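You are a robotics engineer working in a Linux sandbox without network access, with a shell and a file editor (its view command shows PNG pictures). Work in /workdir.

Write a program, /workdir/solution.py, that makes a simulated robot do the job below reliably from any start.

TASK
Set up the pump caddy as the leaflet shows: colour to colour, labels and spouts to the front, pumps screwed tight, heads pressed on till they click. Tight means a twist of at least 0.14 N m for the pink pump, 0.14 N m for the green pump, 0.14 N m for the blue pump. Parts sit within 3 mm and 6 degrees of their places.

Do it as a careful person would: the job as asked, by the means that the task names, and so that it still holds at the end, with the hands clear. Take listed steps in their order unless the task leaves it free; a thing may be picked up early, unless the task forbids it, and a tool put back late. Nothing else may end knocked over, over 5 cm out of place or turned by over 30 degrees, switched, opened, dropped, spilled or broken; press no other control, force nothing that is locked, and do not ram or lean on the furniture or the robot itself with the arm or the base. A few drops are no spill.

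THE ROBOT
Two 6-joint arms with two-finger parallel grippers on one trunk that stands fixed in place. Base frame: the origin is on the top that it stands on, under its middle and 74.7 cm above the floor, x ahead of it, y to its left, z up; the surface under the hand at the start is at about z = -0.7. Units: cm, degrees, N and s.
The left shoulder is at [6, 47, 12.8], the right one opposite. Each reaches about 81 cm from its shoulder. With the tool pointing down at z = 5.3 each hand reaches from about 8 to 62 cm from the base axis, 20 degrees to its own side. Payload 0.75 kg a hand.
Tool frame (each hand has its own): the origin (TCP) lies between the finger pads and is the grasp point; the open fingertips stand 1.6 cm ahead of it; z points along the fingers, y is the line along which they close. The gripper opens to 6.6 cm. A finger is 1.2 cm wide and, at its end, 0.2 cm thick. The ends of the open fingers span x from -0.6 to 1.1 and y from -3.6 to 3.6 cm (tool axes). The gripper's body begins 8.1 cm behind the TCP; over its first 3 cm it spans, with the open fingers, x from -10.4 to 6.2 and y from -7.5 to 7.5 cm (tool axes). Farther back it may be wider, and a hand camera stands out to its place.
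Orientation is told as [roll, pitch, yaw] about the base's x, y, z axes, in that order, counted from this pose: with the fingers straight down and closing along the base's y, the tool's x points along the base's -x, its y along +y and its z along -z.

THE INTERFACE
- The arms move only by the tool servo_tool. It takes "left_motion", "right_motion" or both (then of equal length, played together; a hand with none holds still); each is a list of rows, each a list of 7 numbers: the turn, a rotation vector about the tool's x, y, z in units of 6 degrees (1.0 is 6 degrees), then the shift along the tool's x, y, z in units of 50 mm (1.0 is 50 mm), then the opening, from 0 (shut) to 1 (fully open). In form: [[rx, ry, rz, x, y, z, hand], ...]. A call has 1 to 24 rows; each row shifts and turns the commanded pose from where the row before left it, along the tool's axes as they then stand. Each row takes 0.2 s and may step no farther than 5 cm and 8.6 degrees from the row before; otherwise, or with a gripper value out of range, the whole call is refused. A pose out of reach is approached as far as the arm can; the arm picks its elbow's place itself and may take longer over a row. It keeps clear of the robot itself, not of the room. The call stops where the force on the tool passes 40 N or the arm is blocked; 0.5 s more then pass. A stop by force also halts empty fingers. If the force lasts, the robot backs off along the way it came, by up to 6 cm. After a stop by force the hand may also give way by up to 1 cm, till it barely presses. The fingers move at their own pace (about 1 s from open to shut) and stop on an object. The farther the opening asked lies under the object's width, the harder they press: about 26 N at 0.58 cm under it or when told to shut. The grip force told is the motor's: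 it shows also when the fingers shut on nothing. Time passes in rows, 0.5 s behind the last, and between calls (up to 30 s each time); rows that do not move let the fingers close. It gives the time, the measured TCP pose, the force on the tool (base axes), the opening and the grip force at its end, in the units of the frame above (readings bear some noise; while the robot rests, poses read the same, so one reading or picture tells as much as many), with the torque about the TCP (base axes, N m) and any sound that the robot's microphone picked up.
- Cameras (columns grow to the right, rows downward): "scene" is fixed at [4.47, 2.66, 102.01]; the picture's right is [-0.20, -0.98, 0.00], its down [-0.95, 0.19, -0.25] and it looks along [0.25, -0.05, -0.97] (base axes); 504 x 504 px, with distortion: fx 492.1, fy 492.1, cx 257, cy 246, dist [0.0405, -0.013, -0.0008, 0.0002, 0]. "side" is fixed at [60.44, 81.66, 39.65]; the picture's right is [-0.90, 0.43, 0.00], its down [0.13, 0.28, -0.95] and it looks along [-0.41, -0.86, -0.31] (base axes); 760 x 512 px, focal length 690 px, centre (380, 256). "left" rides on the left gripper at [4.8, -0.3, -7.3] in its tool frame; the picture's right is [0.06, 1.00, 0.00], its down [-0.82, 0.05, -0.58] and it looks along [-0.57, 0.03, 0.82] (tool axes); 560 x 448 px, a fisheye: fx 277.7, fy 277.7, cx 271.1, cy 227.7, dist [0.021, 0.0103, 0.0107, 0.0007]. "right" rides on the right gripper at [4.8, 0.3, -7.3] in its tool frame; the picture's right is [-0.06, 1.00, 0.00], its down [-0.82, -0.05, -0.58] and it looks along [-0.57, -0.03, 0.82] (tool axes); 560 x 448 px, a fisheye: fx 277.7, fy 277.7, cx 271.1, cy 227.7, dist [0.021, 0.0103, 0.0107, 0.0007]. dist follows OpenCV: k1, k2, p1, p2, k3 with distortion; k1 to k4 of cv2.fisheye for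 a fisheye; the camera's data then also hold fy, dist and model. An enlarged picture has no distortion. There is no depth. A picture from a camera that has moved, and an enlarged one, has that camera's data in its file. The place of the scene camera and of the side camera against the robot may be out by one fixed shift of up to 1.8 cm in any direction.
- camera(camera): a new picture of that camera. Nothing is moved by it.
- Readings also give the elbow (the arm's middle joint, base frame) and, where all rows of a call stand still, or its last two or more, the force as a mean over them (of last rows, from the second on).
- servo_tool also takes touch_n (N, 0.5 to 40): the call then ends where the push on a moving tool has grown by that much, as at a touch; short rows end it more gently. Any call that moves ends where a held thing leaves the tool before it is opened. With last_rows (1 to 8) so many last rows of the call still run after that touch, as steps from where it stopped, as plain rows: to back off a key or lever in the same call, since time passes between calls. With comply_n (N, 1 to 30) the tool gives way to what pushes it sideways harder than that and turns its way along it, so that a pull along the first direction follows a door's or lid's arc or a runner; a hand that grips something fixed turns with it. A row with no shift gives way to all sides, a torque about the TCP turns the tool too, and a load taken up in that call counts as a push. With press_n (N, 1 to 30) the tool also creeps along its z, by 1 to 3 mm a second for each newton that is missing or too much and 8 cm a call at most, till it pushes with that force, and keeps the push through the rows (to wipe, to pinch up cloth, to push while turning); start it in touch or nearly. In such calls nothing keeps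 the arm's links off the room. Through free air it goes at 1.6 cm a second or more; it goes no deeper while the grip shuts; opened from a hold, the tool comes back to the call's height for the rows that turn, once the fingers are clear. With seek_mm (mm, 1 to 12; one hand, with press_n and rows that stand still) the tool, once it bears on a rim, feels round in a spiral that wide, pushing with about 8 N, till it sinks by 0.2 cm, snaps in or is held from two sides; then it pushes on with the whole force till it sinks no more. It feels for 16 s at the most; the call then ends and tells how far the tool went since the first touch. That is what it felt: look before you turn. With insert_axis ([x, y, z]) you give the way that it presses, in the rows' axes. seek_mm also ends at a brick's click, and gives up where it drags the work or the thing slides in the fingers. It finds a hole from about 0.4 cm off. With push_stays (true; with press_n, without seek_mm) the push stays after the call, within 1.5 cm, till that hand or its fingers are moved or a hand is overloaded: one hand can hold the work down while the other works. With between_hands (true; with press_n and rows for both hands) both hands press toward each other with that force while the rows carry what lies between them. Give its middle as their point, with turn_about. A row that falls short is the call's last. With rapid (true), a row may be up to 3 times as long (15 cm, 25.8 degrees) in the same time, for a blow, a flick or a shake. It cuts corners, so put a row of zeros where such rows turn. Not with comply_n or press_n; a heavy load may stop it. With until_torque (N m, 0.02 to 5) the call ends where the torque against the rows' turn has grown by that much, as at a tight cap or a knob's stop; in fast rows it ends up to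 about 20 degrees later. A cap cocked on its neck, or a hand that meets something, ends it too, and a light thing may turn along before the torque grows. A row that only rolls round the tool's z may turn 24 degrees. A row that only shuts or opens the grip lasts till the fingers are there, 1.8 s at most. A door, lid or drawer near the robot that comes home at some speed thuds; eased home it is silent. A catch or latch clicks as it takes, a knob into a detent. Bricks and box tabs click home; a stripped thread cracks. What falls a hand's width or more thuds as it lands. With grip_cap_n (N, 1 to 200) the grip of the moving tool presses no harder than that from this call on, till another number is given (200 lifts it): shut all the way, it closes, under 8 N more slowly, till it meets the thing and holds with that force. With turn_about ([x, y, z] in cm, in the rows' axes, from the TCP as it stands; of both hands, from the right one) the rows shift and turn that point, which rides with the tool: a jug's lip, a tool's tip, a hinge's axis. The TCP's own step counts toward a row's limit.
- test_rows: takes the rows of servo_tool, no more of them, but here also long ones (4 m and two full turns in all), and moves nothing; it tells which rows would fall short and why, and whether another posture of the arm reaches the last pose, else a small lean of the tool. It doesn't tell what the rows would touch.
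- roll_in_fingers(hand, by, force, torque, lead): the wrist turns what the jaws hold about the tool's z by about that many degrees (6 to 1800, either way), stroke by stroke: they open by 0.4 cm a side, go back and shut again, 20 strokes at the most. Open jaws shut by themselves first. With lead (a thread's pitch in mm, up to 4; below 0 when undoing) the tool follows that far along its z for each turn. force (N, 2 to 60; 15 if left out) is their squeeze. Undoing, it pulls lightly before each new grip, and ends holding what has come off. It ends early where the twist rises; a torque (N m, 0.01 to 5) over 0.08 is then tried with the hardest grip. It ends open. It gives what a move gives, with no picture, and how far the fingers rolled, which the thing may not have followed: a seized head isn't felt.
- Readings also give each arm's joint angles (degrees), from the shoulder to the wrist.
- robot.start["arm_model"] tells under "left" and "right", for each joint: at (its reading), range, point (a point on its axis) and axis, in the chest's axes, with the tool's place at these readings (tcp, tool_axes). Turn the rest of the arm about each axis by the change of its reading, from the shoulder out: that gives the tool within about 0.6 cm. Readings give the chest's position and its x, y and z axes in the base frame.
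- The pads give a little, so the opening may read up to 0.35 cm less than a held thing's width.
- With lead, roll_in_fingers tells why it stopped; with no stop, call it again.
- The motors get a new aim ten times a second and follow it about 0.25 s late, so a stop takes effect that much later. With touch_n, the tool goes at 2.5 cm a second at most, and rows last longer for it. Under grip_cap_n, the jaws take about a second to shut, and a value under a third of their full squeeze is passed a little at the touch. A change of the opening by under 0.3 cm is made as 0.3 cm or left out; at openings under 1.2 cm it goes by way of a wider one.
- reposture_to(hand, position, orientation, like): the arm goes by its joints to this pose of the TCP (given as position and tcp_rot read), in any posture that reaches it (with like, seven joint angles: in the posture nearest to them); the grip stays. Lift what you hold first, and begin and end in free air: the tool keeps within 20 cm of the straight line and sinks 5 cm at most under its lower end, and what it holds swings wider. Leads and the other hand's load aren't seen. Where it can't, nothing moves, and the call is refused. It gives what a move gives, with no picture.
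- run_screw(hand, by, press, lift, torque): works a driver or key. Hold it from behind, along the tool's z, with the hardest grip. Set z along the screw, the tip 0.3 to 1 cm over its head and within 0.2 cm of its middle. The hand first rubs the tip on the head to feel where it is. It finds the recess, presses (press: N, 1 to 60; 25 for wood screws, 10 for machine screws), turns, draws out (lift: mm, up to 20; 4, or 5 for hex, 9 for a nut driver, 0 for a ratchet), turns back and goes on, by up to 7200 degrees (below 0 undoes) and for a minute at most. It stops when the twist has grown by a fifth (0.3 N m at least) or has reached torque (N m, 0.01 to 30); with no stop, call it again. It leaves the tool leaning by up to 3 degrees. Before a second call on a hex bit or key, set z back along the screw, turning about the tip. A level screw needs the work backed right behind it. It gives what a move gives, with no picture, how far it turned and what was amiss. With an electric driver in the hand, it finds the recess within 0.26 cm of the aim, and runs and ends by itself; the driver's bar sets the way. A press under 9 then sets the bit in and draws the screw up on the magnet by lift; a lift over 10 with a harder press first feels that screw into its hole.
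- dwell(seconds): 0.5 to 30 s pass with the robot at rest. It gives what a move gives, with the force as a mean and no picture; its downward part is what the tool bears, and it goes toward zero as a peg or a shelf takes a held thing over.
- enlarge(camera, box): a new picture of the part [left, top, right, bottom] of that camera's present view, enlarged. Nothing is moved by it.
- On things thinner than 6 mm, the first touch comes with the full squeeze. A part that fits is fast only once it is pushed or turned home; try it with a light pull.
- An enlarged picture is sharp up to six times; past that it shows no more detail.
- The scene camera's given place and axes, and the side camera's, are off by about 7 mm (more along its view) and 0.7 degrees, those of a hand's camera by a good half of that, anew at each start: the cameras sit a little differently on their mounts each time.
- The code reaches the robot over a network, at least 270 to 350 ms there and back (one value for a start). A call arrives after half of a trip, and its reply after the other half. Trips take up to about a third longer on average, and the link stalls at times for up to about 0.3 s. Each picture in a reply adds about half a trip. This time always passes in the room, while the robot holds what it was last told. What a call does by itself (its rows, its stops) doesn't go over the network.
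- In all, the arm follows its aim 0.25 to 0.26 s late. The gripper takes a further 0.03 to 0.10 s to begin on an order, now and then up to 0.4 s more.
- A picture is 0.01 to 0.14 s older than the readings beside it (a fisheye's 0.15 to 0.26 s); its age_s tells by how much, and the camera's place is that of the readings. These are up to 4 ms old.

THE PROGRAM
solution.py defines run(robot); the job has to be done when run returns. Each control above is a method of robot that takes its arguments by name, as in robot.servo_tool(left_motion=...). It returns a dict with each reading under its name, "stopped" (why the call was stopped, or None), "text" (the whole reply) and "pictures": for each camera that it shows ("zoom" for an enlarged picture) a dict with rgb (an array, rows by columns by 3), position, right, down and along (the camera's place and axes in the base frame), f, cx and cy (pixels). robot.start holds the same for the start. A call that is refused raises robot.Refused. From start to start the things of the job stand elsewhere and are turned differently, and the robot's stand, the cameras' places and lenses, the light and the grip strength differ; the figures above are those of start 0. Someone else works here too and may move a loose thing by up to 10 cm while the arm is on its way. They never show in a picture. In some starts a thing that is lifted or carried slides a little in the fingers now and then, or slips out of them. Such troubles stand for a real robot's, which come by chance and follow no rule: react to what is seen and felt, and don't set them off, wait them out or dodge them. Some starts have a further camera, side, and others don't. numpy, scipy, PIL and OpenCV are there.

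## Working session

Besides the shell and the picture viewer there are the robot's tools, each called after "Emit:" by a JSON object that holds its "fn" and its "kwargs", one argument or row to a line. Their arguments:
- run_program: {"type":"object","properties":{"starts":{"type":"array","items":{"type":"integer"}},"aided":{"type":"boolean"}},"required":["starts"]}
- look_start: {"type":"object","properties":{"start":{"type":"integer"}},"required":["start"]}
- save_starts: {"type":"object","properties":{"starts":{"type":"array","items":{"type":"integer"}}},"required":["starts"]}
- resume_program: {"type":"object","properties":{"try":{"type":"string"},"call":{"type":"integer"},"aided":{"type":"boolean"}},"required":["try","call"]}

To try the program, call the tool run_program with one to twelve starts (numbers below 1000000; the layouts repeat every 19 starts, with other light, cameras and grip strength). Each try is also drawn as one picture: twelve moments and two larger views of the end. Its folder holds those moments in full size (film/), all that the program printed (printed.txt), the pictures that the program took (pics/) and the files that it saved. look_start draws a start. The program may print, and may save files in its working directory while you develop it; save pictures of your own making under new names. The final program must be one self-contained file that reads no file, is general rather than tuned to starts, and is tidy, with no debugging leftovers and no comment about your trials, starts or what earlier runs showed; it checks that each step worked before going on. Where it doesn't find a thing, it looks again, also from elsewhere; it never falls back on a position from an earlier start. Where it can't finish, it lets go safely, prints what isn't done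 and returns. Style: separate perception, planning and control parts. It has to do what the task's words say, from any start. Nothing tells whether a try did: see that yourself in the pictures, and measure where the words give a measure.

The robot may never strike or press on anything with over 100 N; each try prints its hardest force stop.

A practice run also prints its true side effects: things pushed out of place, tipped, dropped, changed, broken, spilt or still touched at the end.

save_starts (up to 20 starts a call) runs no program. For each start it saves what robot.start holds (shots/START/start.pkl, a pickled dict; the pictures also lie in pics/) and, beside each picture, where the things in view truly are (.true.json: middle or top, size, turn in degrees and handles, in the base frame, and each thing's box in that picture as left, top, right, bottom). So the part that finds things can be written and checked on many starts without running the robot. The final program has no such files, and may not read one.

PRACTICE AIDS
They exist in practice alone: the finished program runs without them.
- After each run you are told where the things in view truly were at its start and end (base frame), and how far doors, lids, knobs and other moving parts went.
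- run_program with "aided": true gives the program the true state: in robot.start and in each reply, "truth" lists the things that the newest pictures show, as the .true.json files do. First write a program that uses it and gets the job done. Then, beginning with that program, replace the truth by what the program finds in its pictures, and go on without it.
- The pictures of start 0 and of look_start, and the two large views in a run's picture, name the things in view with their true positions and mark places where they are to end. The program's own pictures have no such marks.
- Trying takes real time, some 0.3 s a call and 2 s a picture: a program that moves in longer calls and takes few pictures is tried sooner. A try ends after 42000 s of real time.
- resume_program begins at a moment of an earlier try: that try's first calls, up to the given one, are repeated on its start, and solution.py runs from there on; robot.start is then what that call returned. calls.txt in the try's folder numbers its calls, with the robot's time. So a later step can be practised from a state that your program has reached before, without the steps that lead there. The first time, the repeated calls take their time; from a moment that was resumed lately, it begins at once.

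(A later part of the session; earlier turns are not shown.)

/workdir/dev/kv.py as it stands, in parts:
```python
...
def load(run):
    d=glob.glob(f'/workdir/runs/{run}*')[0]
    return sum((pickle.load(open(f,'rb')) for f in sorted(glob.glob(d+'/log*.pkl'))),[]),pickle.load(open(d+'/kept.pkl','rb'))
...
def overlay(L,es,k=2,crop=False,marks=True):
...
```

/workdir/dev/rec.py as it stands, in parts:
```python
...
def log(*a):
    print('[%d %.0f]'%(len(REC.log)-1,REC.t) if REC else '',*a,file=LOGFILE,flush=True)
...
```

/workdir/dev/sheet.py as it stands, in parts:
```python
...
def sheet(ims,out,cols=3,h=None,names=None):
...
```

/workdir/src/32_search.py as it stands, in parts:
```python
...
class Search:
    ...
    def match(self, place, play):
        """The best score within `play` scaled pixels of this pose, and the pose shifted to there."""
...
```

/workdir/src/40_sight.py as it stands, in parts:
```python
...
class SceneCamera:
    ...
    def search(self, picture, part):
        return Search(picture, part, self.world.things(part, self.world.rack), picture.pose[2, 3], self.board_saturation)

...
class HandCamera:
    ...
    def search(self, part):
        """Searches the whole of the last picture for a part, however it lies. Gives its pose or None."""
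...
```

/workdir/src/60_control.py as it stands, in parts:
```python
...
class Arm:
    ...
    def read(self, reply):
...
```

Emit:
{"fn": "run_program", "kwargs": {
  "starts": [95,96,97,103,106,108,112,113]
}}

```text
start 95: the program ran to its end; ended at 439 s after 198 calls; force stops 0; side effects: none; picture: runs/021_start95/film.png
truly, at the start (base frame, cm): pink shampoo bottle middle [31.1, 24.8, 5.4], turned -28.0 degrees; green conditioner bottle middle [39.6, 11.2, 5.4], turned -67.0 degrees; blue body wash bottle middle [42.5, 31.8, 2.6], turned 99.0 degrees; drip trough middle [43.8, -5.8, 1.2], turned -99.0 degrees; pink pump middle [22.7, -28.5, 6.4], turned -99.0 degrees; pink pump head middle [29.3, -21.4, 1.3], turned -99.0 degrees; green pump middle [36.5, -30.5, 6.4], turned -99.0 degrees; green pump head middle [22.4, -20.3, 1.3], turned -99.0 degrees; blue pump middle [29.6, -29.5, 6.4], turned -99.0 degrees; blue pump head middle [36.2, -22.4, 1.3], turned -99.0 degrees; pump caddy middle [29.4, -3.7, 2.0], turned -99.0 degrees; caddy work board middle [45.2, -6.1, 3.9], turned -99.0 degrees; caddy leaflet middle [62.8, -2.6, 13.4], turned -99.0 degrees; orange coupling middle [37.5, 37.3, 1.0], turned -106.0 degrees; green coupling middle [28.2, 38.7, 1.0], turned -106.0 degrees; inlet block middle [54.4, 38.6, 4.1], turned -99.0 degrees
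truly, at the end (base frame, cm): pink shampoo bottle middle [31.1, 24.8, 5.4], turned -28.0 degrees; green conditioner bottle middle [39.6, 11.2, 5.4], turned -67.0 degrees; blue body wash bottle middle [42.5, 31.8, 2.6], turned 99.0 degrees; drip trough middle [39.7, -3.9, 1.2], turned -100.0 degrees; pink pump middle [22.7, -28.5, 6.4], turned -99.0 degrees; pink pump head middle [29.3, -21.4, 1.3], turned -99.0 degrees; green pump middle [36.5, -30.5, 6.4], turned -99.0 degrees; green pump head middle [22.4, -20.3, 1.3], turned -99.0 degrees; blue pump middle [29.6, -29.5, 6.4], turned -99.0 degrees; blue pump head middle [36.2, -22.4, 1.3], turned -99.0 degrees; blue pyjama shorts middle [24.1, -64.5, 2.6], its own corners (two of the hem, then the upper outer ends) [[22.4, -69.0, -0.6], [34.1, -70.2, -0.6], [37.1, -59.6, -0.3], [22.7, -54.9, -0.4]], the middle of its top edge [32.0, -63.5, -0.6], 19% lying open; blue coupling middle [33.7, 43.9, 1.0], turned -106.0 degrees; green coupling middle [28.2, 38.7, 1.0], turned -106.0 degrees; pink coupling middle [43.0, 42.5, 1.0], turned -106.0 degrees; orange coupling middle [37.5, 37.3, 1.0], turned -106.0 degrees; dosing pump middle [56.4, 60.5, 5.6], turned -99.0 degrees
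Setback: the right arm was stopped on its way: dropped.
Setback: the fingers did not close on the trough.
Setback: the fingers did not close on the trough.
Setback: the fingers did not close on the trough.
Setback: the fingers did not close on the trough.
Setback: the fingers did not close on the trough.
Setback: no arm can bring the trough to its place.
Setback: no arm can bring the trough to its place.
Setback: no arm can bring the trough to its place.
Setback: no arm can bring the trough to its place.
Setback: no arm can bring the trough to its place.
Setback: no arm can bring the trough to its place.
Not done: trough, pink bottle, green bottle, blue bottle, pink pump, green pump, blue pump, pink head, green head, blue head.

start 96: the program ran to its end; ended at 458 s after 226 calls; force stops 0; side effects: none; picture: runs/021_start96/film.png
truly, at the start (base frame, cm): pink shampoo bottle middle [38.1, -11.4, 6.1], turned -149.0 degrees; green conditioner bottle middle [9.0, 14.1, 5.2], turned -112.0 degrees; blue body wash bottle middle [35.8, 30.9, 3.3], turned -22.0 degrees; drip trough middle [39.5, 2.1, 1.8], turned 57.0 degrees; pink pump middle [19.5, -31.0, 7.0], turned -94.0 degrees; pink pump head middle [25.5, -23.4, 2.0], turned -94.0 degrees; green pump middle [33.5, -31.9, 7.0], turned -94.0 degrees; green pump head middle [18.5, -23.0, 2.0], turned -94.0 degrees; blue pump middle [26.5, -31.5, 7.0], turned -94.0 degrees; blue pump head middle [32.5, -23.9, 2.0], turned -94.0 degrees; inlet block middle [45.5, 38.4, 4.7], turned -94.0 degrees; pink coupling middle [33.8, 41.4, 1.6], turned -102.0 degrees; dosing pump middle [45.6, 60.5, 6.3], turned -94.0 degrees; tube chart middle [60.7, 51.0, 14.1], turned -94.0 degrees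; orange coupling middle [28.7, 35.8, 1.6], turned -102.0 degrees; blue coupling middle [24.4, 42.1, 1.6], turned -102.0 degrees
truly, at the end (base frame, cm): pink shampoo bottle middle [38.1, -11.4, 6.1], turned -149.0 degrees; green conditioner bottle middle [9.0, 14.1, 5.2], turned -112.0 degrees; blue body wash bottle middle [35.8, 30.9, 3.3], turned -22.0 degrees; drip trough middle [36.7, -0.7, 1.8], turned 74.0 degrees; pink pump middle [19.5, -31.0, 7.0], turned -94.0 degrees; pink pump head middle [25.5, -23.4, 2.0], turned -94.0 degrees; green pump middle [33.5, -31.9, 7.0], turned -94.0 degrees; green pump head middle [18.5, -23.0, 2.0], turned -94.0 degrees; blue pump middle [26.5, -31.5, 7.0], turned -94.0 degrees; blue pump head middle [32.5, -23.9, 2.0], turned -94.0 degrees; blue pyjama shorts middle [23.9, -66.8, 3.2], its own corners (two of the hem, then the upper outer ends) [[22.6, -71.5, 0.1], [34.4, -71.7, 0.1], [36.5, -60.9, 0.4], [21.7, -57.4, 0.2]], the middle of its top edge [31.7, -65.2, 0.1], 19% lying open; blue coupling middle [24.4, 42.1, 1.6], turned -102.0 degrees; dosing pump middle [45.6, 60.5, 6.3], turned -94.0 degrees; pink coupling middle [33.8, 41.4, 1.6], turned -102.0 degrees; orange coupling middle [28.7, 35.8, 1.6], turned -102.0 degrees; green coupling middle [19.3, 36.4, 1.6], turned -102.0 degrees
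Setback: the trough is not where it was.
Setback: the left arm was stopped on its way: dropped.
Setback: no arm can bring the trough to its place.
Setback: the fingers did not close on the trough.
Setback: the fingers did not close on the trough.
Setback: the fingers did not close on the trough.
Setback: the fingers did not close on the trough.
Setback: the fingers did not close on the trough.
Setback: the fingers did not close on the trough.
Setback: the fingers did not close on the trough.
Setback: the fingers did not close on the trough.
Setback: the fingers did not close on the trough.
Not done: trough, pink bottle, green bottle, blue bottle, pink pump, green pump, blue pump, pink head, green head, blue head.

start 97: the program ran to its end; ended at 1693 s after 869 calls; force stops 1, the hardest at 40 N; side effects: none; picture: runs/021_start97/film.png
truly, at the start (base frame, cm): pink shampoo bottle middle [49.3, 18.7, 6.0], turned 6.0 degrees; green conditioner bottle middle [20.2, 16.7, 6.0], turned 150.0 degrees; blue body wash bottle middle [41.4, 16.6, 6.0], turned 76.0 degrees; drip trough middle [42.8, -6.3, 1.7], turned -94.0 degrees; pink pump middle [23.5, -30.4, 6.9], turned -94.0 degrees; pink pump head middle [29.6, -22.9, 1.9], turned -94.0 degrees; green pump middle [37.5, -31.5, 6.9], turned -94.0 degrees; green pump head middle [22.6, -22.4, 1.9], turned -94.0 degrees; blue pump middle [30.5, -31.0, 6.9], turned -94.0 degrees; blue pump head middle [38.1, -21.4, 1.9], turned 134.0 degrees; pump caddy middle [28.4, -5.2, 2.5], turned -94.0 degrees; caddy work board middle [44.3, -6.4, 4.5], turned -94.0 degrees; caddy leaflet middle [61.6, -1.7, 14.0], turned -94.0 degrees; orange coupling middle [33.4, 36.2, 1.5], turned -102.0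 degrees; green coupling middle [24.0, 36.9, 1.5], turned -102.0 degrees; blue pyjama shorts middle [27.6, -66.3, 3.1], its own corners (two of the hem, then the upper outer ends) [[26.2, -70.9, -0.1], [38.0, -71.2, 0.0], [40.2, -60.5, 0.3], [25.5, -56.8, 0.1]], the middle of its top edge [35.4, -64.7, 0.0], 19% lying open
truly, at the end (base frame, cm): pink shampoo bottle middle [31.5, 1.7, 6.8], turned -95.0 degrees; green conditioner bottle middle [31.0, -5.4, 6.8], turned -96.0 degrees; blue body wash bottle middle [30.5, -12.5, 6.8], turned -94.0 degrees; drip trough middle [25.0, -4.9, 4.3], turned -94.0 degrees; pink pump middle [31.5, 1.7, 8.6], turned 5.0 degrees; pink pump head middle [30.1, 1.9, 14.3], turned -95.0 degrees; green pump middle [31.0, -5.4, 8.6], turned -9.0 degrees; green pump head middle [29.5, -5.3, 14.2], turned -95.0 degrees; blue pump middle [30.5, -12.5, 8.6], turned 6.0 degrees; blue pump head middle [29.1, -12.4, 14.4], turned -95.0 degrees; blue pyjama shorts middle [27.6, -66.3, 3.1], its own corners (two of the hem, then the upper outer ends) [[26.2, -70.9, -0.1], [38.0, -71.2, 0.0], [40.2, -60.5, 0.3], [25.5, -56.8, 0.1]], the middle of its top edge [35.4, -64.7, 0.0], 19% lying open; blue coupling middle [29.2, 42.6, 1.5], turned -102.0 degrees; pink coupling middle [38.5, 41.9, 1.5], turned -102.0 degrees; green coupling middle [24.0, 36.9, 1.5], turned -102.0 degrees; dosing pump middle [50.6, 60.8, 6.2], turned -94.0 degrees; orange coupling middle [33.4, 36.2, 1.5], turned -102.0 degrees
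Setback: the right arm was stopped on its way: dropped.
Setback: the trough is not where it was.
Setback: the trough is not where it was.
Setback: no arm can bring the trough to its place.
Setback: no arm can bring the trough to its place.
Setback: no arm can bring the trough to its place.
Setback: no arm can bring the trough to its place.
Setback: the left arm was stopped on its way: dropped.
Setback: the left arm was stopped on its way: dropped.
Setback: the fingers met something on their way to the pink bottle.
Setback: the left arm was stopped on its way: dropped.
Setback: the right arm was stopped on its way: dropped.
Setback: the right arm was stopped on its way: dropped.
The pump caddy is set up.

start 103: the program ran to its end; ended at 1642 s after 711 calls; force stops 0; side effects: none; picture: runs/021_start103/film.png
truly, at the start (base frame, cm): pink shampoo bottle middle [45.6, 17.5, 5.2], turned -110.0 degrees; green conditioner bottle middle [32.9, 9.5, 5.2], turned 138.0 degrees; blue body wash bottle middle [13.7, 23.3, 4.3], turned 43.0 degrees; drip trough middle [44.0, -5.9, 0.9], turned 77.0 degrees; pink pump middle [21.9, -32.5, 6.1], turned -94.0 degrees; pink pump head middle [28.0, -24.9, 1.1], turned -94.0 degrees; green pump middle [35.8, -33.6, 6.1], turned -94.0 degrees; green pump head middle [21.0, -24.4, 1.1], turned -94.0 degrees; blue pump middle [28.9, -33.0, 6.1], turned -94.0 degrees; blue pump head middle [35.0, -25.5, 1.1], turned -94.0 degrees; pump caddy middle [26.8, -7.3, 1.7], turned -94.0 degrees; caddy work board middle [42.8, -8.5, 3.7], turned -94.0 degrees; caddy leaflet middle [60.1, -3.9, 13.2], turned -94.0 degrees; orange coupling middle [32.0, 34.2, 0.7], turned -103.0 degrees; inlet block middle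 [48.8, 36.6, 3.8], turned -94.0 degrees; green coupling middle [22.6, 34.9, 0.7], turned -103.0 degrees
truly, at the end (base frame, cm): pink shampoo bottle middle [30.0, -0.3, 6.0], turned -94.0 degrees; green conditioner bottle middle [29.4, -7.5, 6.0], turned -97.0 degrees; blue body wash bottle middle [28.8, -14.7, 6.0], turned -96.0 degrees; drip trough middle [23.3, -7.1, 3.5], turned 85.0 degrees; pink pump middle [30.0, -0.3, 7.8], turned 4.0 degrees; pink pump head middle [28.5, -0.2, 13.6], turned -94.0 degrees; green pump middle [29.4, -7.5, 7.8], turned -10.0 degrees; green pump head middle [29.4, -19.8, 1.1], turned -83.0 degrees; blue pump middle [28.8, -14.7, 7.8], turned 10.0 degrees; blue pump head middle [27.3, -14.6, 13.4], turned -95.0 degrees; blue pyjama shorts middle [25.8, -68.3, 2.3], its own corners (two of the hem, then the upper outer ends) [[24.4, -73.0, -0.9], [36.2, -73.3, -0.8], [38.5, -62.6, -0.5], [23.8, -58.8, -0.7]], the middle of its top edge [33.6, -66.8, -0.8], 19% lying open; blue coupling middle [27.8, 40.5, 0.7], turned -103.0 degrees; dosing pump middle [49.2, 58.7, 5.4], turned -94.0 degrees; pink coupling middle [37.1, 39.8, 0.7], turned -103.0 degrees; green coupling middle [22.6, 34.9, 0.7], turned -103.0 degrees; orange coupling middle [32.0, 34.2, 0.7], turned -103.0 degrees
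Setback: the trough is not where it was.
Setback: the right arm was stopped on its way: dropped.
Setback: the left arm was stopped on its way: dropped.
Setback: the left arm was stopped on its way: dropped.
Setback: the left arm was stopped on its way: dropped.
Setback: the right arm was stopped on its way: dropped.
Setback: no arm can bring the green head to its place.
Setback: no arm can bring the green head to its place.
Setback: no arm can bring the green head to its place.
Setback: no arm can bring the green head to its place.
Setback: no arm can bring the green head to its place.
Setback: no arm can bring the green head to its place.
Setback: no arm can bring the green head to its place.
Setback: no arm can bring the green head to its place.
Setback: no arm can bring the green head to its place.
Not done: green head.

start 106: the program ran to its end; ended at 1225 s after 585 calls; force stops 0; side effects: none; picture: runs/021_start106/film.png
truly, at the start (base frame, cm): pink shampoo bottle middle [36.6, 21.2, 6.1], turned 107.0 degrees; green conditioner bottle middle [46.9, 13.6, 6.1], turned -100.0 degrees; blue body wash bottle middle [26.4, 24.1, 6.1], turned 152.0 degrees; drip trough middle [45.9, -14.3, 1.9], turned 77.0 degrees; pink pump middle [25.2, -29.8, 7.1], turned -91.0 degrees; pink pump head middle [31.0, -21.5, 2.0], turned 177.0 degrees; green pump middle [39.2, -30.0, 7.1], turned -91.0 degrees; green pump head middle [23.5, -23.0, 2.0], turned 38.0 degrees; blue pump middle [32.2, -29.9, 7.1], turned -91.0 degrees; blue pump head middle [37.8, -22.0, 2.0], turned -91.0 degrees; pump caddy middle [28.4, -4.4, 2.7], turned -91.0 degrees; caddy work board middle [44.4, -4.5, 4.6], turned -91.0 degrees; caddy leaflet middle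 [61.4, 1.3, 14.1], turned -91.0 degrees; orange coupling middle [30.7, 37.4, 1.7], turned -99.0 degrees; green coupling middle [21.3, 37.4, 1.7], turned -99.0 degrees
truly, at the end (base frame, cm): pink shampoo bottle middle [31.1, 2.8, 6.9], turned -93.0 degrees; green conditioner bottle middle [31.0, -4.5, 6.9], turned -91.0 degrees; blue body wash bottle middle [31.0, -11.6, 6.9], turned -92.0 degrees; drip trough middle [25.0, -4.2, 4.5], turned 89.0 degrees; pink pump middle [31.1, 2.8, 8.7], turned -20.0 degrees; pink pump head middle [31.0, -21.5, 2.0], turned 177.0 degrees; green pump middle [37.1, -21.6, 3.1], turned 157.0 degrees; green pump head middle [23.5, -23.0, 2.0], turned 38.0 degrees; blue pump middle [31.0, -11.6, 8.7], turned -9.0 degrees; blue pump head middle [37.7, -22.1, 1.9], turned -87.0 degrees; blue pyjama shorts middle [31.6, -65.3, 3.3], its own corners (two of the hem, then the upper outer ends) [[30.5, -70.1, 0.1], [42.3, -69.6, 0.1], [43.8, -58.7, 0.4], [28.9, -56.0, 0.3]], the middle of its top edge [39.2, -63.2, 0.1], 19% lying open; blue coupling middle [26.1, 43.4, 1.7], turned -99.0 degrees; pink coupling middle [35.5, 43.3, 1.7], turned -99.0 degrees; dosing pump middle [46.3, 63.0, 6.3], turned -91.0 degrees; orange coupling middle [30.7, 37.4, 1.7], turned -99.0 degrees; green coupling middle [21.3, 37.4, 1.7], turned -99.0 degrees
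Setback: the trough is not where it was.
Setback: the right arm was stopped on its way: dropped.
Setback: the left arm was stopped on its way: dropped.
Setback: the left arm was stopped on its way: dropped.
Setback: the left arm was stopped on its way: dropped.
Setback: the right arm was stopped on its way: dropped.
Setback: no arm can bring the green pump to its place.
Setback: no arm can bring the green pump to its place.
Setback: no arm can bring the green pump to its place.
Setback: no arm can bring the green pump to its place.
Setback: no arm can bring the green pump to its place.
Setback: no arm can bring the green pump to its place.
Setback: no arm can bring the green pump to its place.
Setback: no arm can bring the green pump to its place.
Setback: no arm can bring the green pump to its place.
Not done: green pump, pink head, green head, blue head.

start 108: the program ran to its end; ended at 411 s after 205 calls; force stops 0; side effects: none; picture: runs/021_start108/film.png
truly, at the start (base frame, cm): pink shampoo bottle middle [12.4, 13.8, 4.7], turned -119.0 degrees; green conditioner bottle middle [39.8, 17.0, 5.6], turned -2.0 degrees; blue body wash bottle middle [35.8, 8.9, 5.6], turned -44.0 degrees; drip trough middle [36.9, -14.9, 1.4], turned -86.0 degrees; pink pump middle [14.9, -32.9, 6.6], turned -104.0 degrees; pink pump head middle [22.2, -26.5, 1.5], turned -104.0 degrees; green pump middle [28.4, -36.4, 6.6], turned -104.0 degrees; green pump head middle [15.4, -24.8, 1.5], turned -104.0 degrees; blue pump middle [21.6, -34.7, 6.6], turned -104.0 degrees; blue pump head middle [29.0, -28.2, 1.5], turned -104.0 degrees; blue coupling middle [32.9, 38.0, 1.2], turned -112.0 degrees; pink coupling middle [42.0, 35.7, 1.2],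 turned -112.0 degrees; dosing pump middle [57.1, 52.3, 5.8], turned -104.0 degrees; orange coupling middle [36.0, 31.1, 1.2], turned -112.0 degrees; green coupling middle [26.9, 33.4, 1.2], turned -112.0 degrees; inlet block middle [53.0, 30.7, 4.3], turned -104.0 degrees
truly, at the end (base frame, cm): pink shampoo bottle middle [12.4, 13.8, 4.7], turned -119.0 degrees; green conditioner bottle middle [39.8, 17.0, 5.6], turned -2.0 degrees; blue body wash bottle middle [35.8, 8.9, 5.6], turned -44.0 degrees; drip trough middle [29.7, -10.8, 5.0], turned -94.0 degrees; pink pump middle [14.9, -32.9, 6.6], turned -104.0 degrees; pink pump head middle [22.2, -26.5, 1.5], turned -104.0 degrees; green pump middle [28.4, -36.4, 6.6], turned -104.0 degrees; green pump head middle [15.4, -24.8, 1.5], turned -104.0 degrees; blue pump middle [21.6, -34.7, 6.6], turned -104.0 degrees; blue pump head middle [29.0, -28.2, 1.5], turned -104.0 degrees; blue pyjama shorts middle [12.7, -68.9, 2.7], its own corners (two of the hem, then the upper outer ends) [[10.6, -73.3, -0.4], [22.2, -75.6, -0.4], [26.2, -65.4, -0.1], [12.3, -59.2, -0.2]], the middle of its top edge [20.7, -68.7, -0.4], 19% lying open; blue coupling middle [32.9, 38.0, 1.2], turned -112.0 degrees; green coupling middle [26.9, 33.4, 1.2], turned -112.0 degrees; pink coupling middle [42.0, 35.7, 1.2], turned -112.0 degrees; orange coupling middle [36.0, 31.1, 1.2], turned -112.0 degrees; dosing pump middle [57.1, 52.3, 5.8], turned -104.0 degrees
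Setback: the right arm was stopped on its way: dropped.
Setback: the fingers did not close on the trough.
Setback: the fingers did not close on the trough.
Setback: the fingers did not close on the trough.
Setback: the fingers did not close on the trough.
Setback: the fingers did not close on the trough.
Setback: the fingers did not close on the trough.
Setback: the fingers did not close on the trough.
Setback: the fingers did not close on the trough.
Setback: the fingers did not close on the trough.
Not done: trough, pink bottle, green bottle, blue bottle, pink pump, green pump, blue pump, pink head, green head, blue head.

start 112: the program ran to its end; ended at 699 s after 297 calls; force stops 0; side effects: none; picture: runs/021_start112/film.png
truly, at the start (base frame, cm): pink shampoo bottle middle [33.9, 20.1, 5.5], turned 11.0 degrees; green conditioner bottle middle [25.0, 27.9, 5.5], turned -19.0 degrees; blue body wash bottle middle [11.3, 26.2, 1.8], turned -25.0 degrees; drip trough middle [47.2, 1.0, 1.3], turned 82.0 degrees; pink pump middle [28.5, -23.5, 6.5], turned -88.0 degrees; pink pump head middle [33.8, -15.3, 1.4], turned -88.0 degrees; green pump middle [42.5, -23.1, 6.5], turned -88.0 degrees; green pump head middle [26.8, -15.5, 1.4], turned -88.0 degrees; blue pump middle [35.5, -23.3, 6.5], turned -88.0 degrees; blue pump head middle [40.8, -15.1, 1.4], turned -88.0 degrees; pump caddy middle [30.8, 2.1, 2.1], turned -88.0 degrees; caddy work board middle [46.8, 2.5, 4.0], turned -88.0 degrees; caddy leaflet middle [63.5, 9.0, 13.5], turned -88.0 degrees; orange coupling middle [31.5, 43.9, 1.1], turned -96.0 degrees; green coupling middle [22.1, 43.6, 1.1], turned -96.0 degrees
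truly, at the end (base frame, cm): pink shampoo bottle middle [33.9, 20.1, 5.5], turned 11.0 degrees; green conditioner bottle middle [25.0, 27.9, 5.5], turned -19.0 degrees; blue body wash bottle middle [11.3, 26.2, 1.8], turned -25.0 degrees; drip trough middle [16.5, 1.5, 1.3], turned 96.0 degrees; pink pump middle [28.5, -23.5, 6.5], turned -88.0 degrees; pink pump head middle [33.8, -15.3, 1.4], turned -88.0 degrees; green pump middle [42.5, -23.1, 6.5], turned -88.0 degrees; green pump head middle [26.8, -15.5, 1.4], turned -88.0 degrees; blue pump middle [35.5, -23.3, 6.5], turned -88.0 degrees; blue pump head middle [40.8, -15.1, 1.4], turned -88.0 degrees; blue pyjama shorts middle [36.2, -58.7, 2.7], its own corners (two of the hem, then the upper outer ends) [[35.3, -63.5, -0.5], [47.1, -62.6, -0.5], [48.2, -51.6, -0.2], [33.2, -49.5, -0.3]], the middle of its top edge [43.8, -56.3, -0.5], 19% lying open; green coupling middle [22.1, 43.6, 1.1], turned -96.0 degrees; orange coupling middle [31.5, 43.9, 1.1], turned -96.0 degrees; inlet block middle [48.0, 48.1, 4.2], turned -88.0 degrees; doser work board middle [44.9, 71.5, 2.3], turned -88.0 degrees; tube chart middle [62.0, 62.0, 13.5], turned -88.0 degrees
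Setback: the trough is not where it was.
Setback: the fingers met something on their way to the trough.
Setback: the right arm was stopped on its way: dropped.
Setback: the fingers did not close on the trough.
Setback: the fingers did not close on the trough.
Setback: the fingers did not close on the trough.
Setback: the fingers did not close on the trough.
Setback: the fingers did not close on the trough.
Setback: the fingers did not close on the trough.
Setback: the fingers did not close on the trough.
Setback: the fingers did not close on the trough.
Setback: the fingers did not close on the trough.
Not done: trough, pink bottle, green bottle, blue bottle, pink pump, green pump, blue pump, pink head, green head, blue head.

start 113: the program ran to its end; ended at 3519 s after 1368 calls; force stops 0; side effects: none; picture: runs/021_start113/film.png
truly, at the start (base frame, cm): pink shampoo bottle middle [24.4, 18.6, 6.1], turned 1.0 degrees; green conditioner bottle middle [19.3, 10.6, 6.1], turned -37.0 degrees; blue body wash bottle middle [47.1, 17.3, 6.1], turned 89.0 degrees; drip trough middle [44.0, -22.6, 1.9], turned -95.0 degrees; pink pump middle [20.1, -33.3, 7.1], turned -95.0 degrees; pink pump head middle [26.3, -25.9, 2.0], turned -95.0 degrees; green pump middle [34.0, -34.6, 7.1], turned -95.0 degrees; green pump head middle [19.4, -25.2, 2.0], turned -95.0 degrees; blue pump middle [27.0, -34.0, 7.1], turned -95.0 degrees; blue pump head middle [33.3, -26.5, 2.0], turned -95.0 degrees; pump caddy middle [25.5, -8.2, 2.7], turned -95.0 degrees; caddy work board middle [41.4, -9.7, 4.6], turned -95.0 degrees; caddy leaflet middle [58.8, -5.4, 14.1], turned -95.0 degrees; orange coupling middle [31.4, 33.2, 1.7], turned -104.0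 degrees; green coupling middle [22.0, 34.1, 1.7], turned -104.0 degrees; inlet block middle [48.2, 35.3, 4.8], turned -95.0 degrees
truly, at the end (base frame, cm): pink shampoo bottle middle [28.8, -1.3, 6.9], turned -98.0 degrees; green conditioner bottle middle [28.1, -8.4, 6.9], turned -97.0 degrees; blue body wash bottle middle [27.3, -15.7, 6.9], turned -96.0 degrees; drip trough middle [22.1, -7.8, 4.5], turned -95.0 degrees; pink pump middle [28.8, -1.3, 8.7], turned -23.0 degrees; pink pump head middle [28.1, -4.4, 10.1], turned -76.0 degrees; green pump middle [28.1, -8.4, 8.7], turned 43.0 degrees; green pump head middle [26.6, -8.3, 14.4], turned -96.0 degrees; blue pump middle [27.3, -15.7, 8.7], turned -18.0 degrees; blue pump head middle [25.8, -15.5, 14.3], turned -95.0 degrees; blue pyjama shorts middle [23.4, -69.2, 3.3], its own corners (two of the hem, then the upper outer ends) [[21.9, -73.8, 0.1], [33.7, -74.4, 0.1], [36.1, -63.7, 0.4], [21.5, -59.7, 0.3]], the middle of its top edge [31.2, -67.8, 0.1], 19% lying open; blue coupling middle [27.3, 39.6, 1.7], turned -104.0 degrees; dosing pump middle [49.1, 57.4, 6.3], turned -95.0 degrees; pink coupling middle [36.6, 38.7, 1.7], turned -104.0 degrees; green coupling middle [22.0, 34.1, 1.7], turned -104.0 degrees; orange coupling middle [31.4, 33.2, 1.7], turned -104.0 degrees
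Setback: the right arm was stopped on its way: dropped.
Setback: the left arm was stopped on its way: dropped.
Setback: the left arm was stopped on its way: dropped.
Setback: the left arm was stopped on its way: dropped.
Setback: the right arm was stopped on its way: dropped.
Setback: the right arm was stopped on its way: dropped.
Setback: no arm can bring the green pump to its place.
Setback: no arm can bring the green pump to its place.
Setback: no arm can bring the green pump to its place.
Setback: the right arm was stopped on its way: dropped.
Setback: no arm can bring the green pump to its place.
Setback: the right hand was stopped: dropped.
Setback: the pink head is not to be found.
Setback: the pink head is not to be found.
Setback: the pink head is not to be found.
Setback: the pink head is not to be found.
Setback: the pink head is not to be found.
Setback: the pink head is not to be found.
Setback: the pink head is not to be found.
Setback: the pink head is not to be found.
Setback: the pink head is not to be found.
Not done: pink head.
```

```bash
cd /workdir; for s in 95 96 97 108 112; do echo == $s; grep -E "DROP|examine|gripped|TROUBLE|LEG" runs/021_start$s/log.txt | sed -e 's/array//g; s/  */ /g' | cut -c1-130 | head -11; done
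```

```text
== 95
[47 106] LEG trough right lean 0 at [-2.50 0.00 2.00] cost 0.10 True [ 0.00 -3.43 2.60]
[55 122] gripped trough 3.73 29.4
[59 129] DROP trough [-1.36 2.84 13.84]
[60 130] TROUBLE trough the right arm was stopped on its way: dropped
[70 148] examine trough (([ 0.03, -3.05, 2.53]), ([ 0.00, -0.12, 0.99]))
[72 152] examine trough (([ 0.85, -3.31, 2.88]), ([-0.00, -0.12, 0.99]))
[72 152] LEG trough left lean 0 at [-2.50 0.00 2.00] cost 0.33 True [ 0.00 -3.43 2.60]
[82 175] gripped trough 0.0 19.8
[82 175] TROUBLE trough the fingers did not close on the trough
[90 192] examine trough (([-0.48, -3.69, 2.93]), ([-0.05, 0.17, 0.98]))
[92 204] examine trough (([-0.96, -3.44, 3.24]), ([-0.09, 0.01, 1.00]))
== 96
[46 91] LEG trough left lean 0 at [-2.50 0.00 2.00] cost 0.15 True [ 0.00 -3.43 2.60]
[51 105] TROUBLE trough the trough is not where it was
[60 123] examine trough (([-16.70, 14.98, -0.26]), ([ 0.00, -0.00, 1.00]))
[60 123] LEG trough left lean -15 at [-2.50 0.00 2.00] cost 0.47 True [ 0.00 -3.43 2.60]
[67 135] gripped trough 3.74 26.8
[70 141] DROP trough [-1.80 -0.03 12.81]
[71 142] TROUBLE trough the left arm was stopped on its way: dropped
[84 162] examine trough (([ 0.00, -2.94, 2.57]), ([ 0.00, -0.00, 1.00]))
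[86 166] examine trough (([-0.83, -2.94, 2.46]), ([-0.01, -0.08, 1.00]))
[86 166] TROUBLE trough no arm can bring the trough to its place
[93 184] examine trough (([ 0.96, -3.40, 3.30]), ([ 0.10, -0.02, 1.00]))
== 97
[47 99] LEG trough right lean 0 at [-2.50 0.00 2.00] cost 0.10 True [ 0.00 -3.43 2.60]
[55 117] gripped trough 3.71 32.7
[59 124] DROP trough [-0.17 -3.42 10.62]
[60 126] TROUBLE trough the right arm was stopped on its way: dropped
[88 179] examine trough (([ 0.15, -3.74, 2.33]), ([ 0.00, -0.00, 1.00]))
[88 179] LEG trough left lean 0 at [-2.50 0.00 2.00] cost 0.48 True [ 0.00 -3.43 2.60]
[95 202] TROUBLE trough the trough is not where it was
[109 226] examine trough (([ 0.10, -3.76, 2.30]), ([ 0.00, -0.00, 1.00]))
[109 226] LEG trough right lean 0 at [-2.50 0.00 2.00] cost 0.90 True [ 0.00 -3.43 2.60]
[113 238] TROUBLE trough the trough is not where it was
[134 277] examine trough None
== 108
[49 94] LEG trough right lean 0 at [-2.50 0.00 2.00] cost 0.10 True [ 0.00 -3.43 2.60]
[56 108] gripped trough 3.71 32.6
[60 115] DROP trough [-0.03 -2.26 13.33]
[61 116] TROUBLE trough the right arm was stopped on its way: dropped
[70 132] examine trough (([ 0.66, -3.03, 2.77]), ([ 0.01, -0.10, 0.99]))
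[72 135] examine trough (([ 0.15, -2.99, 2.84]), ([ 0.01, -0.10, 0.99]))
[72 135] LEG trough right lean -15 at [-2.50 0.00 2.00] cost 0.61 True [ 0.00 -3.43 2.60]
[79 155] gripped trough 0.0 25.5
[79 155] TROUBLE trough the fingers did not close on the trough
[86 169] examine trough (([ 0.78, -3.64, 3.46]), ([-0.01, 0.10, 1.00]))
[86 169] LEG trough left lean -15 at [-2.50 0.00 2.00] cost 0.40 True [ 0.00 -3.43 2.60]
== 112
[47 104] LEG trough right lean -15 at [-2.50 0.00 2.00] cost 0.52 True [ 0.00 -3.43 2.60]
[50 112] TROUBLE trough the trough is not where it was
[59 132] examine trough (([10.16, 18.61, -0.08]), ([ 0.00, 0.00, 1.00]))
[59 132] LEG trough right lean 0 at [-2.50 0.00 2.00] cost 0.42 True [ 0.00 -3.43 2.60]
[65 142] TROUBLE trough the fingers met something on their way to the trough
[72 158] examine trough (([10.15, 18.60, -0.06]), ([-0.00, 0.00, 1.00]))
[72 158] LEG trough right lean -15 at [-2.50 0.00 2.00] cost 0.80 True [ 0.00 -3.43 2.60]
[81 173] gripped trough 3.72 33.3
[84 180] DROP trough [-0.23 -3.40 10.77]
[85 182] TROUBLE trough the right arm was stopped on its way: dropped
[98 200] examine trough None
```

```bash
cd /workdir/dev && cat > t29.py <<'E'
# scene crops after the first drop of a kind + given hand calls
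from kv import *
ims=[];lab=[]
for run,call in (('021_start95',60),('021_start96',71),('021_start97',60),('021_start108',61),('021_start112',85)):
    L,K=load(run)
    c=next(i for i in range(call,len(L)) if L[i][0]=='camera' and L[i][1]['camera']=='scene')
    ims.append(np.ascontiguousarray(L[c][2]['pictures']['scene']['rgb'][140:320,170:350,::-1])); lab.append(run[-3:]+':%d'%c)
    c=next(i for i in range(c,len(L)) if L[i][0]=='camera' and L[i][1]['camera']!='scene')
    ims.append(overlay(L,[e for e in K if e['call']==c],1,False,False)); lab.append(str(c))
sheet(ims,'/workdir/v/a.png',4,420,lab)
E
python3 t29.py; for s in 95 96 97 108 112; do echo == $s; grep -A200 "DROP trough" ../runs/021_start$s/log.txt | grep "trough cand" | head -5 | sed -e 's/  */ /g'; done
```

```text
== 95
[66 140] trough cand 0.85 sup 0.25 [ 37.83 -19.42 -0.98] [ 0.00 -0.00 1.00]
[66 140] trough cand 0.58 sup 0.48 [42.92 -8.39 -0.87] [ 0.00 -0.00 1.00]
[67 140] trough cand 0.73 sup 0.82 [-1.31 10.29 0.03] [ 0.00 0.01 1.00]
== 96
[77 152] trough cand 0.76 sup 0.44 [-5.93 12.42 0.03] [-0.00 -0.00 1.00]
[78 152] trough cand 0.82 sup 0.30 [ -0.17 -26.39 -0.87] [-0.00 -0.00 1.00]
[79 152] trough cand 0.83 sup 0.00 [ 42.86 -12.87 -0.87] [ 0.00 0.00 1.00]
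[80 152] trough cand 0.73 sup 0.11 [-43.52 17.71 0.03] [-0.00 0.00 1.00]
[80 152] trough cand 0.72 sup 0.00 [-51.65 22.15 -0.00] [-0.00 0.00 1.00]
== 97
[67 135] trough cand 0.68 sup 0.12 [-43.91 -22.65 -0.91] [ 0.00 -0.00 1.00]
[68 135] trough cand 0.69 sup 0.00 [-46.96 19.39 0.07] [ 0.00 0.00 1.00]
[68 135] trough cand 0.47 sup 0.16 [-41.73 19.50 -0.01] [ 0.00 0.00 1.00]
[101 213] trough cand 0.74 sup 0.00 [ 47.75 -18.62 -0.88] [ 0.00 0.00 1.00]
[102 213] trough cand 0.67 sup 0.11 [-43.74 -22.68 -0.91] [-0.00 -0.00 1.00]
== 108
[67 125] trough cand 0.74 sup 0.81 [ 1.10 7.97 0.01] [ 0.00 0.00 1.00]
== 112
[91 192] trough cand 0.77 sup 0.40 [-36.94 -2.08 -0.10] [ 0.00 0.00 1.00]
[93 192] trough cand 0.45 sup 0.09 [ -1.16 -25.22 -0.89] [ 0.00 0.00 1.00]
[93 192] trough cand 0.44 sup 0.12 [ -3.82 -27.65 -0.90] [-0.00 -0.00 1.00]
[94 192] trough cand 0.39 sup 0.00 [ -9.88 -21.67 -0.90] [ 0.00 0.00 1.00]
```

View /workdir/v/a.png

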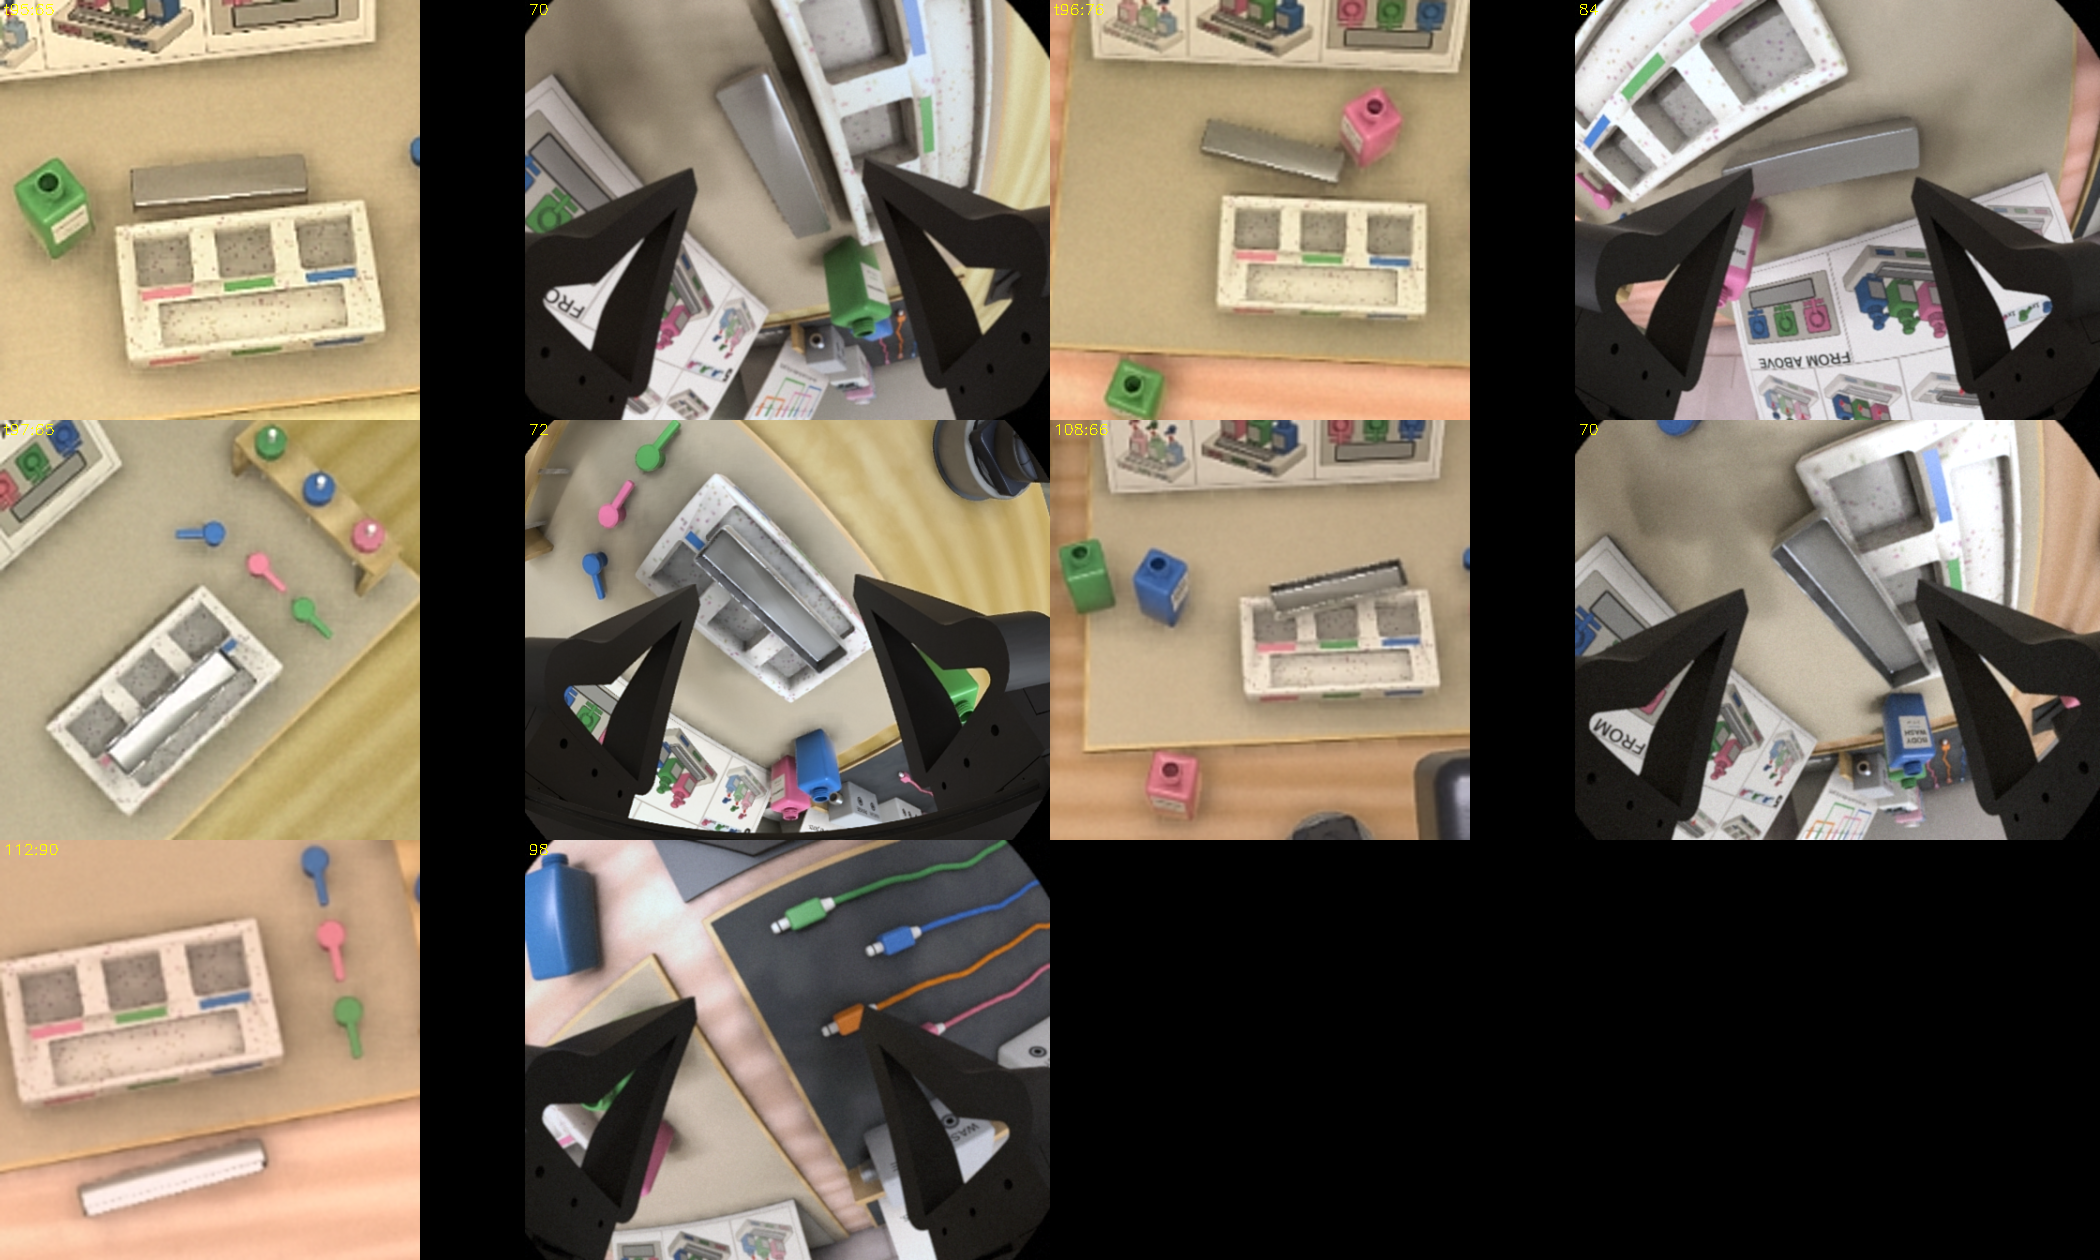

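```bash
cd /workdir && python3 - <<'E'
import re,glob,numpy as np
false=[];true=[]
for f in glob.glob('runs/0[12][17]_*/log.txt'):
    s=open(f).read(); dropped=False; last={}
    for l in s.splitlines():
        if 'DROP trough' in l and re.search('start(95|96|108|112)',f): dropped=True
        m=re.match(r'\[(\d+) .*measure trough sup (\S+) n (\d+).*at \[(.*)\]',l)
        if m:
            p=np.array(m[4].split(),float); key=(m[1],dropped and abs(p[0])<2 and abs(p[1]+3.4)<1.5)
            if dropped and not key[1]: continue
            last[key]=max(last.get(key,0),float(m[2]))
    for (c,fl),v in last.items(): (false if fl else true if '017' in f else []).append(v)
print('false',len(false),np.percentile(false,[25,50,75,90,97,100])); print('true',len(true),np.sort(true)[:12])
E
for s in 103 106 112; do echo == $s; grep -E "trough (cand|not)|measure trough|examine trough|not where|met some|push left|DROP trough" runs/021_start$s/log.txt | grep -v "sup 0.[0-2]" | head -14 | sed -e 's/array//g; s/  */ /g' | cut -c1-120; done
```

```text
false 141 [0.82  0.85  0.87  0.89  0.938 0.97 ]
true 89 [0.42 0.65 0.7  0.71 0.72 0.73 0.73 0.74 0.74 0.75 0.76 0.76]
== 103
[17 11] measure trough sup 0.90 n 144 [-0.06 -0.40 -0.01 -0.09 -0.03 -1.95] at [-2.69 16.92 -0.01]
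[17 11] trough cand 0.76 sup 0.90 [-2.69 16.92 -0.01] [-0.00 0.00 1.00]
[50 111] measure trough sup 0.48 n 71 [-0.72 -0.93 -0.11 -0.03 0.00 -0.02] at [-3.41 15.99 -0.12]
[50 111] measure trough sup 0.46 n 70 [-0.37 -0.88 -0.12 3.27 0.17 -0.05] at [-3.06 16.04 -0.13]
[50 111] TROUBLE trough the trough is not where it was
[55 121] measure trough sup 0.93 n 148 [-0.09 -0.17 0.01 -0.09 0.03 0.47] at [-8.76 16.72 0.01]
[55 121] trough cand 0.76 sup 0.93 [-8.76 16.72 0.01] [ 0.00 0.00 1.00]
[58 128] measure trough sup 0.93 n 101 [-0.02 0.06 -0.08 -0.14 -0.08 -0.04] at [-8.79 16.79 -0.07]
[58 128] examine trough (([-8.79, 16.79, -0.07]), ([-0.00, 0.00, 1.00]))
[63 143] measure trough sup 0.87 n 124 [ 0.01 0.04 -0.01 -0.02 -0.01 -0.05] at [-8.77 16.82 -0.08]
[65 145] measure trough sup 0.90 n 141 [ 0.02 -0.00 0.07 -0.00 -0.19 0.14] at [-8.75 16.82 -0.01]
[66 148] push left [ 0.12 -0.17 -0.32 -0.25 -0.42 0.09] F [-4.4, -6.0, 1.5] w 5.41
[67 150] push left [-0.05 -0.12 -0.14 -0.27 -0.03 -0.15] F [3.0, 1.3, 3.1] w 5.41
[71 154] measure trough sup 0.86 n 127 [ 0.01 0.01 -0.02 -0.05 -0.31 -0.11] at [-8.76 16.81 -0.02]
== 106
[17 11] measure trough sup 0.79 n 127 [-0.07 -0.56 0.07 0.04 -0.01 0.48] at [ 9.77 17.55 0.07]
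[17 11] measure trough sup 0.78 n 125 [-0.08 -0.58 0.13 -0.00 -0.00 0.48] at [ 9.77 17.53 0.13]
[17 11] trough cand 0.77 sup 0.79 [ 9.77 17.55 0.07] [-0.00 -0.00 1.00]
[48 101] TROUBLE trough the trough is not where it was
[53 110] measure trough sup 0.62 n 100 [-0.03 -0.13 0.12 -0.01 0.06 0.15] at [ 3.32 12.95 0.12]
[53 110] measure trough sup 0.71 n 114 [-0.03 -0.14 0.13 -0.03 0.07 0.14] at [ 3.32 12.95 0.13]
[53 110] trough cand 0.80 sup 0.71 [ 3.32 12.95 0.13] [ 0.00 0.00 1.00]
[56 118] measure trough sup 0.85 n 94 [ 0.04 0.03 -0.19 -0.08 -0.04 -0.06] at [ 3.36 12.98 -0.05]
[56 118] measure trough sup 0.85 n 94 [ 0.04 0.03 -0.19 -0.08 -0.04 -0.06] at [ 3.36 12.98 -0.05]
[56 118] measure trough sup 0.83 n 92 [ 0.34 -0.00 -0.08 -0.03 0.04 0.08] at [ 3.35 12.99 -0.08]
[56 118] measure trough sup 0.83 n 92 [ 0.35 -0.00 -0.07 -0.03 0.03 0.08] at [ 3.35 12.99 -0.07]
[56 118] measure trough sup 0.49 n 36 [ 0.03 0.55 -0.14 0.01 0.00 0.11] at [ 0.03 -2.88 2.46]
[56 118] measure trough sup 0.57 n 43 [ 0.67 0.68 -0.01 -0.02 0.02 0.10] at [ 0.67 -2.75 2.59]
[56 118] measure trough sup 0.80 n 60 [ 0.58 0.34 -0.31 -6.00 -0.65 0.66] at [ 0.58 -3.09 2.29]
== 112
[17 12] measure trough sup 0.91 n 145 [-0.03 -0.38 0.05 0.21 -0.01 -0.51] at [ 1.58 16.33 0.05]
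[17 12] trough cand 0.79 sup 0.91 [ 1.58 16.33 0.05] [ 0.00 -0.00 1.00]
[50 112] TROUBLE trough the trough is not where it was
[56 124] measure trough sup 0.86 n 138 [-0.05 -0.20 0.02 0.14 -0.03 -0.70] at [ 10.11 18.45 0.02]
[56 124] trough cand 0.79 sup 0.86 [ 10.11 18.45 0.02] [-0.00 -0.00 1.00]
[59 132] measure trough sup 0.91 n 104 [ 0.05 0.16 -0.10 -0.14 0.08 -0.12] at [10.16 18.61 -0.08]
[59 132] examine trough (([10.16, 18.61, -0.08]), ([ 0.00, 0.00, 1.00]))
[61 135] measure trough sup 0.74 n 115 [ 0.01 -0.03 0.06 0.01 -0.05 0.06] at [10.17 18.58 -0.02]
[61 135] measure trough sup 0.74 n 115 [ 0.01 -0.03 0.06 0.01 -0.05 0.06] at [10.17 18.58 -0.02]
[61 135] measure trough sup 0.81 n 125 [-0.05 -0.05 -0.35 1.34 3.22 -0.39] at [10.10 18.56 -0.42]
[63 137] measure trough sup 0.79 n 127 [-0.02 -0.01 0.01 -0.01 -0.11 -0.08] at [10.15 18.57 -0.01]
[63 137] measure trough sup 0.79 n 126 [-0.02 -0.01 0.01 -0.01 -0.11 -0.08] at [10.15 18.57 -0.01]
[64 140] push left [-0.01 -0.05 -0.04 0.29 0.19 0.14] F [1.9, 1.7, 2.4] w 5.4
[65 142] push left [-0.04 -0.03 -0.49 -0.27 -0.15 -0.10] F [11.9, 10.5, -1.0] w 5.4
```

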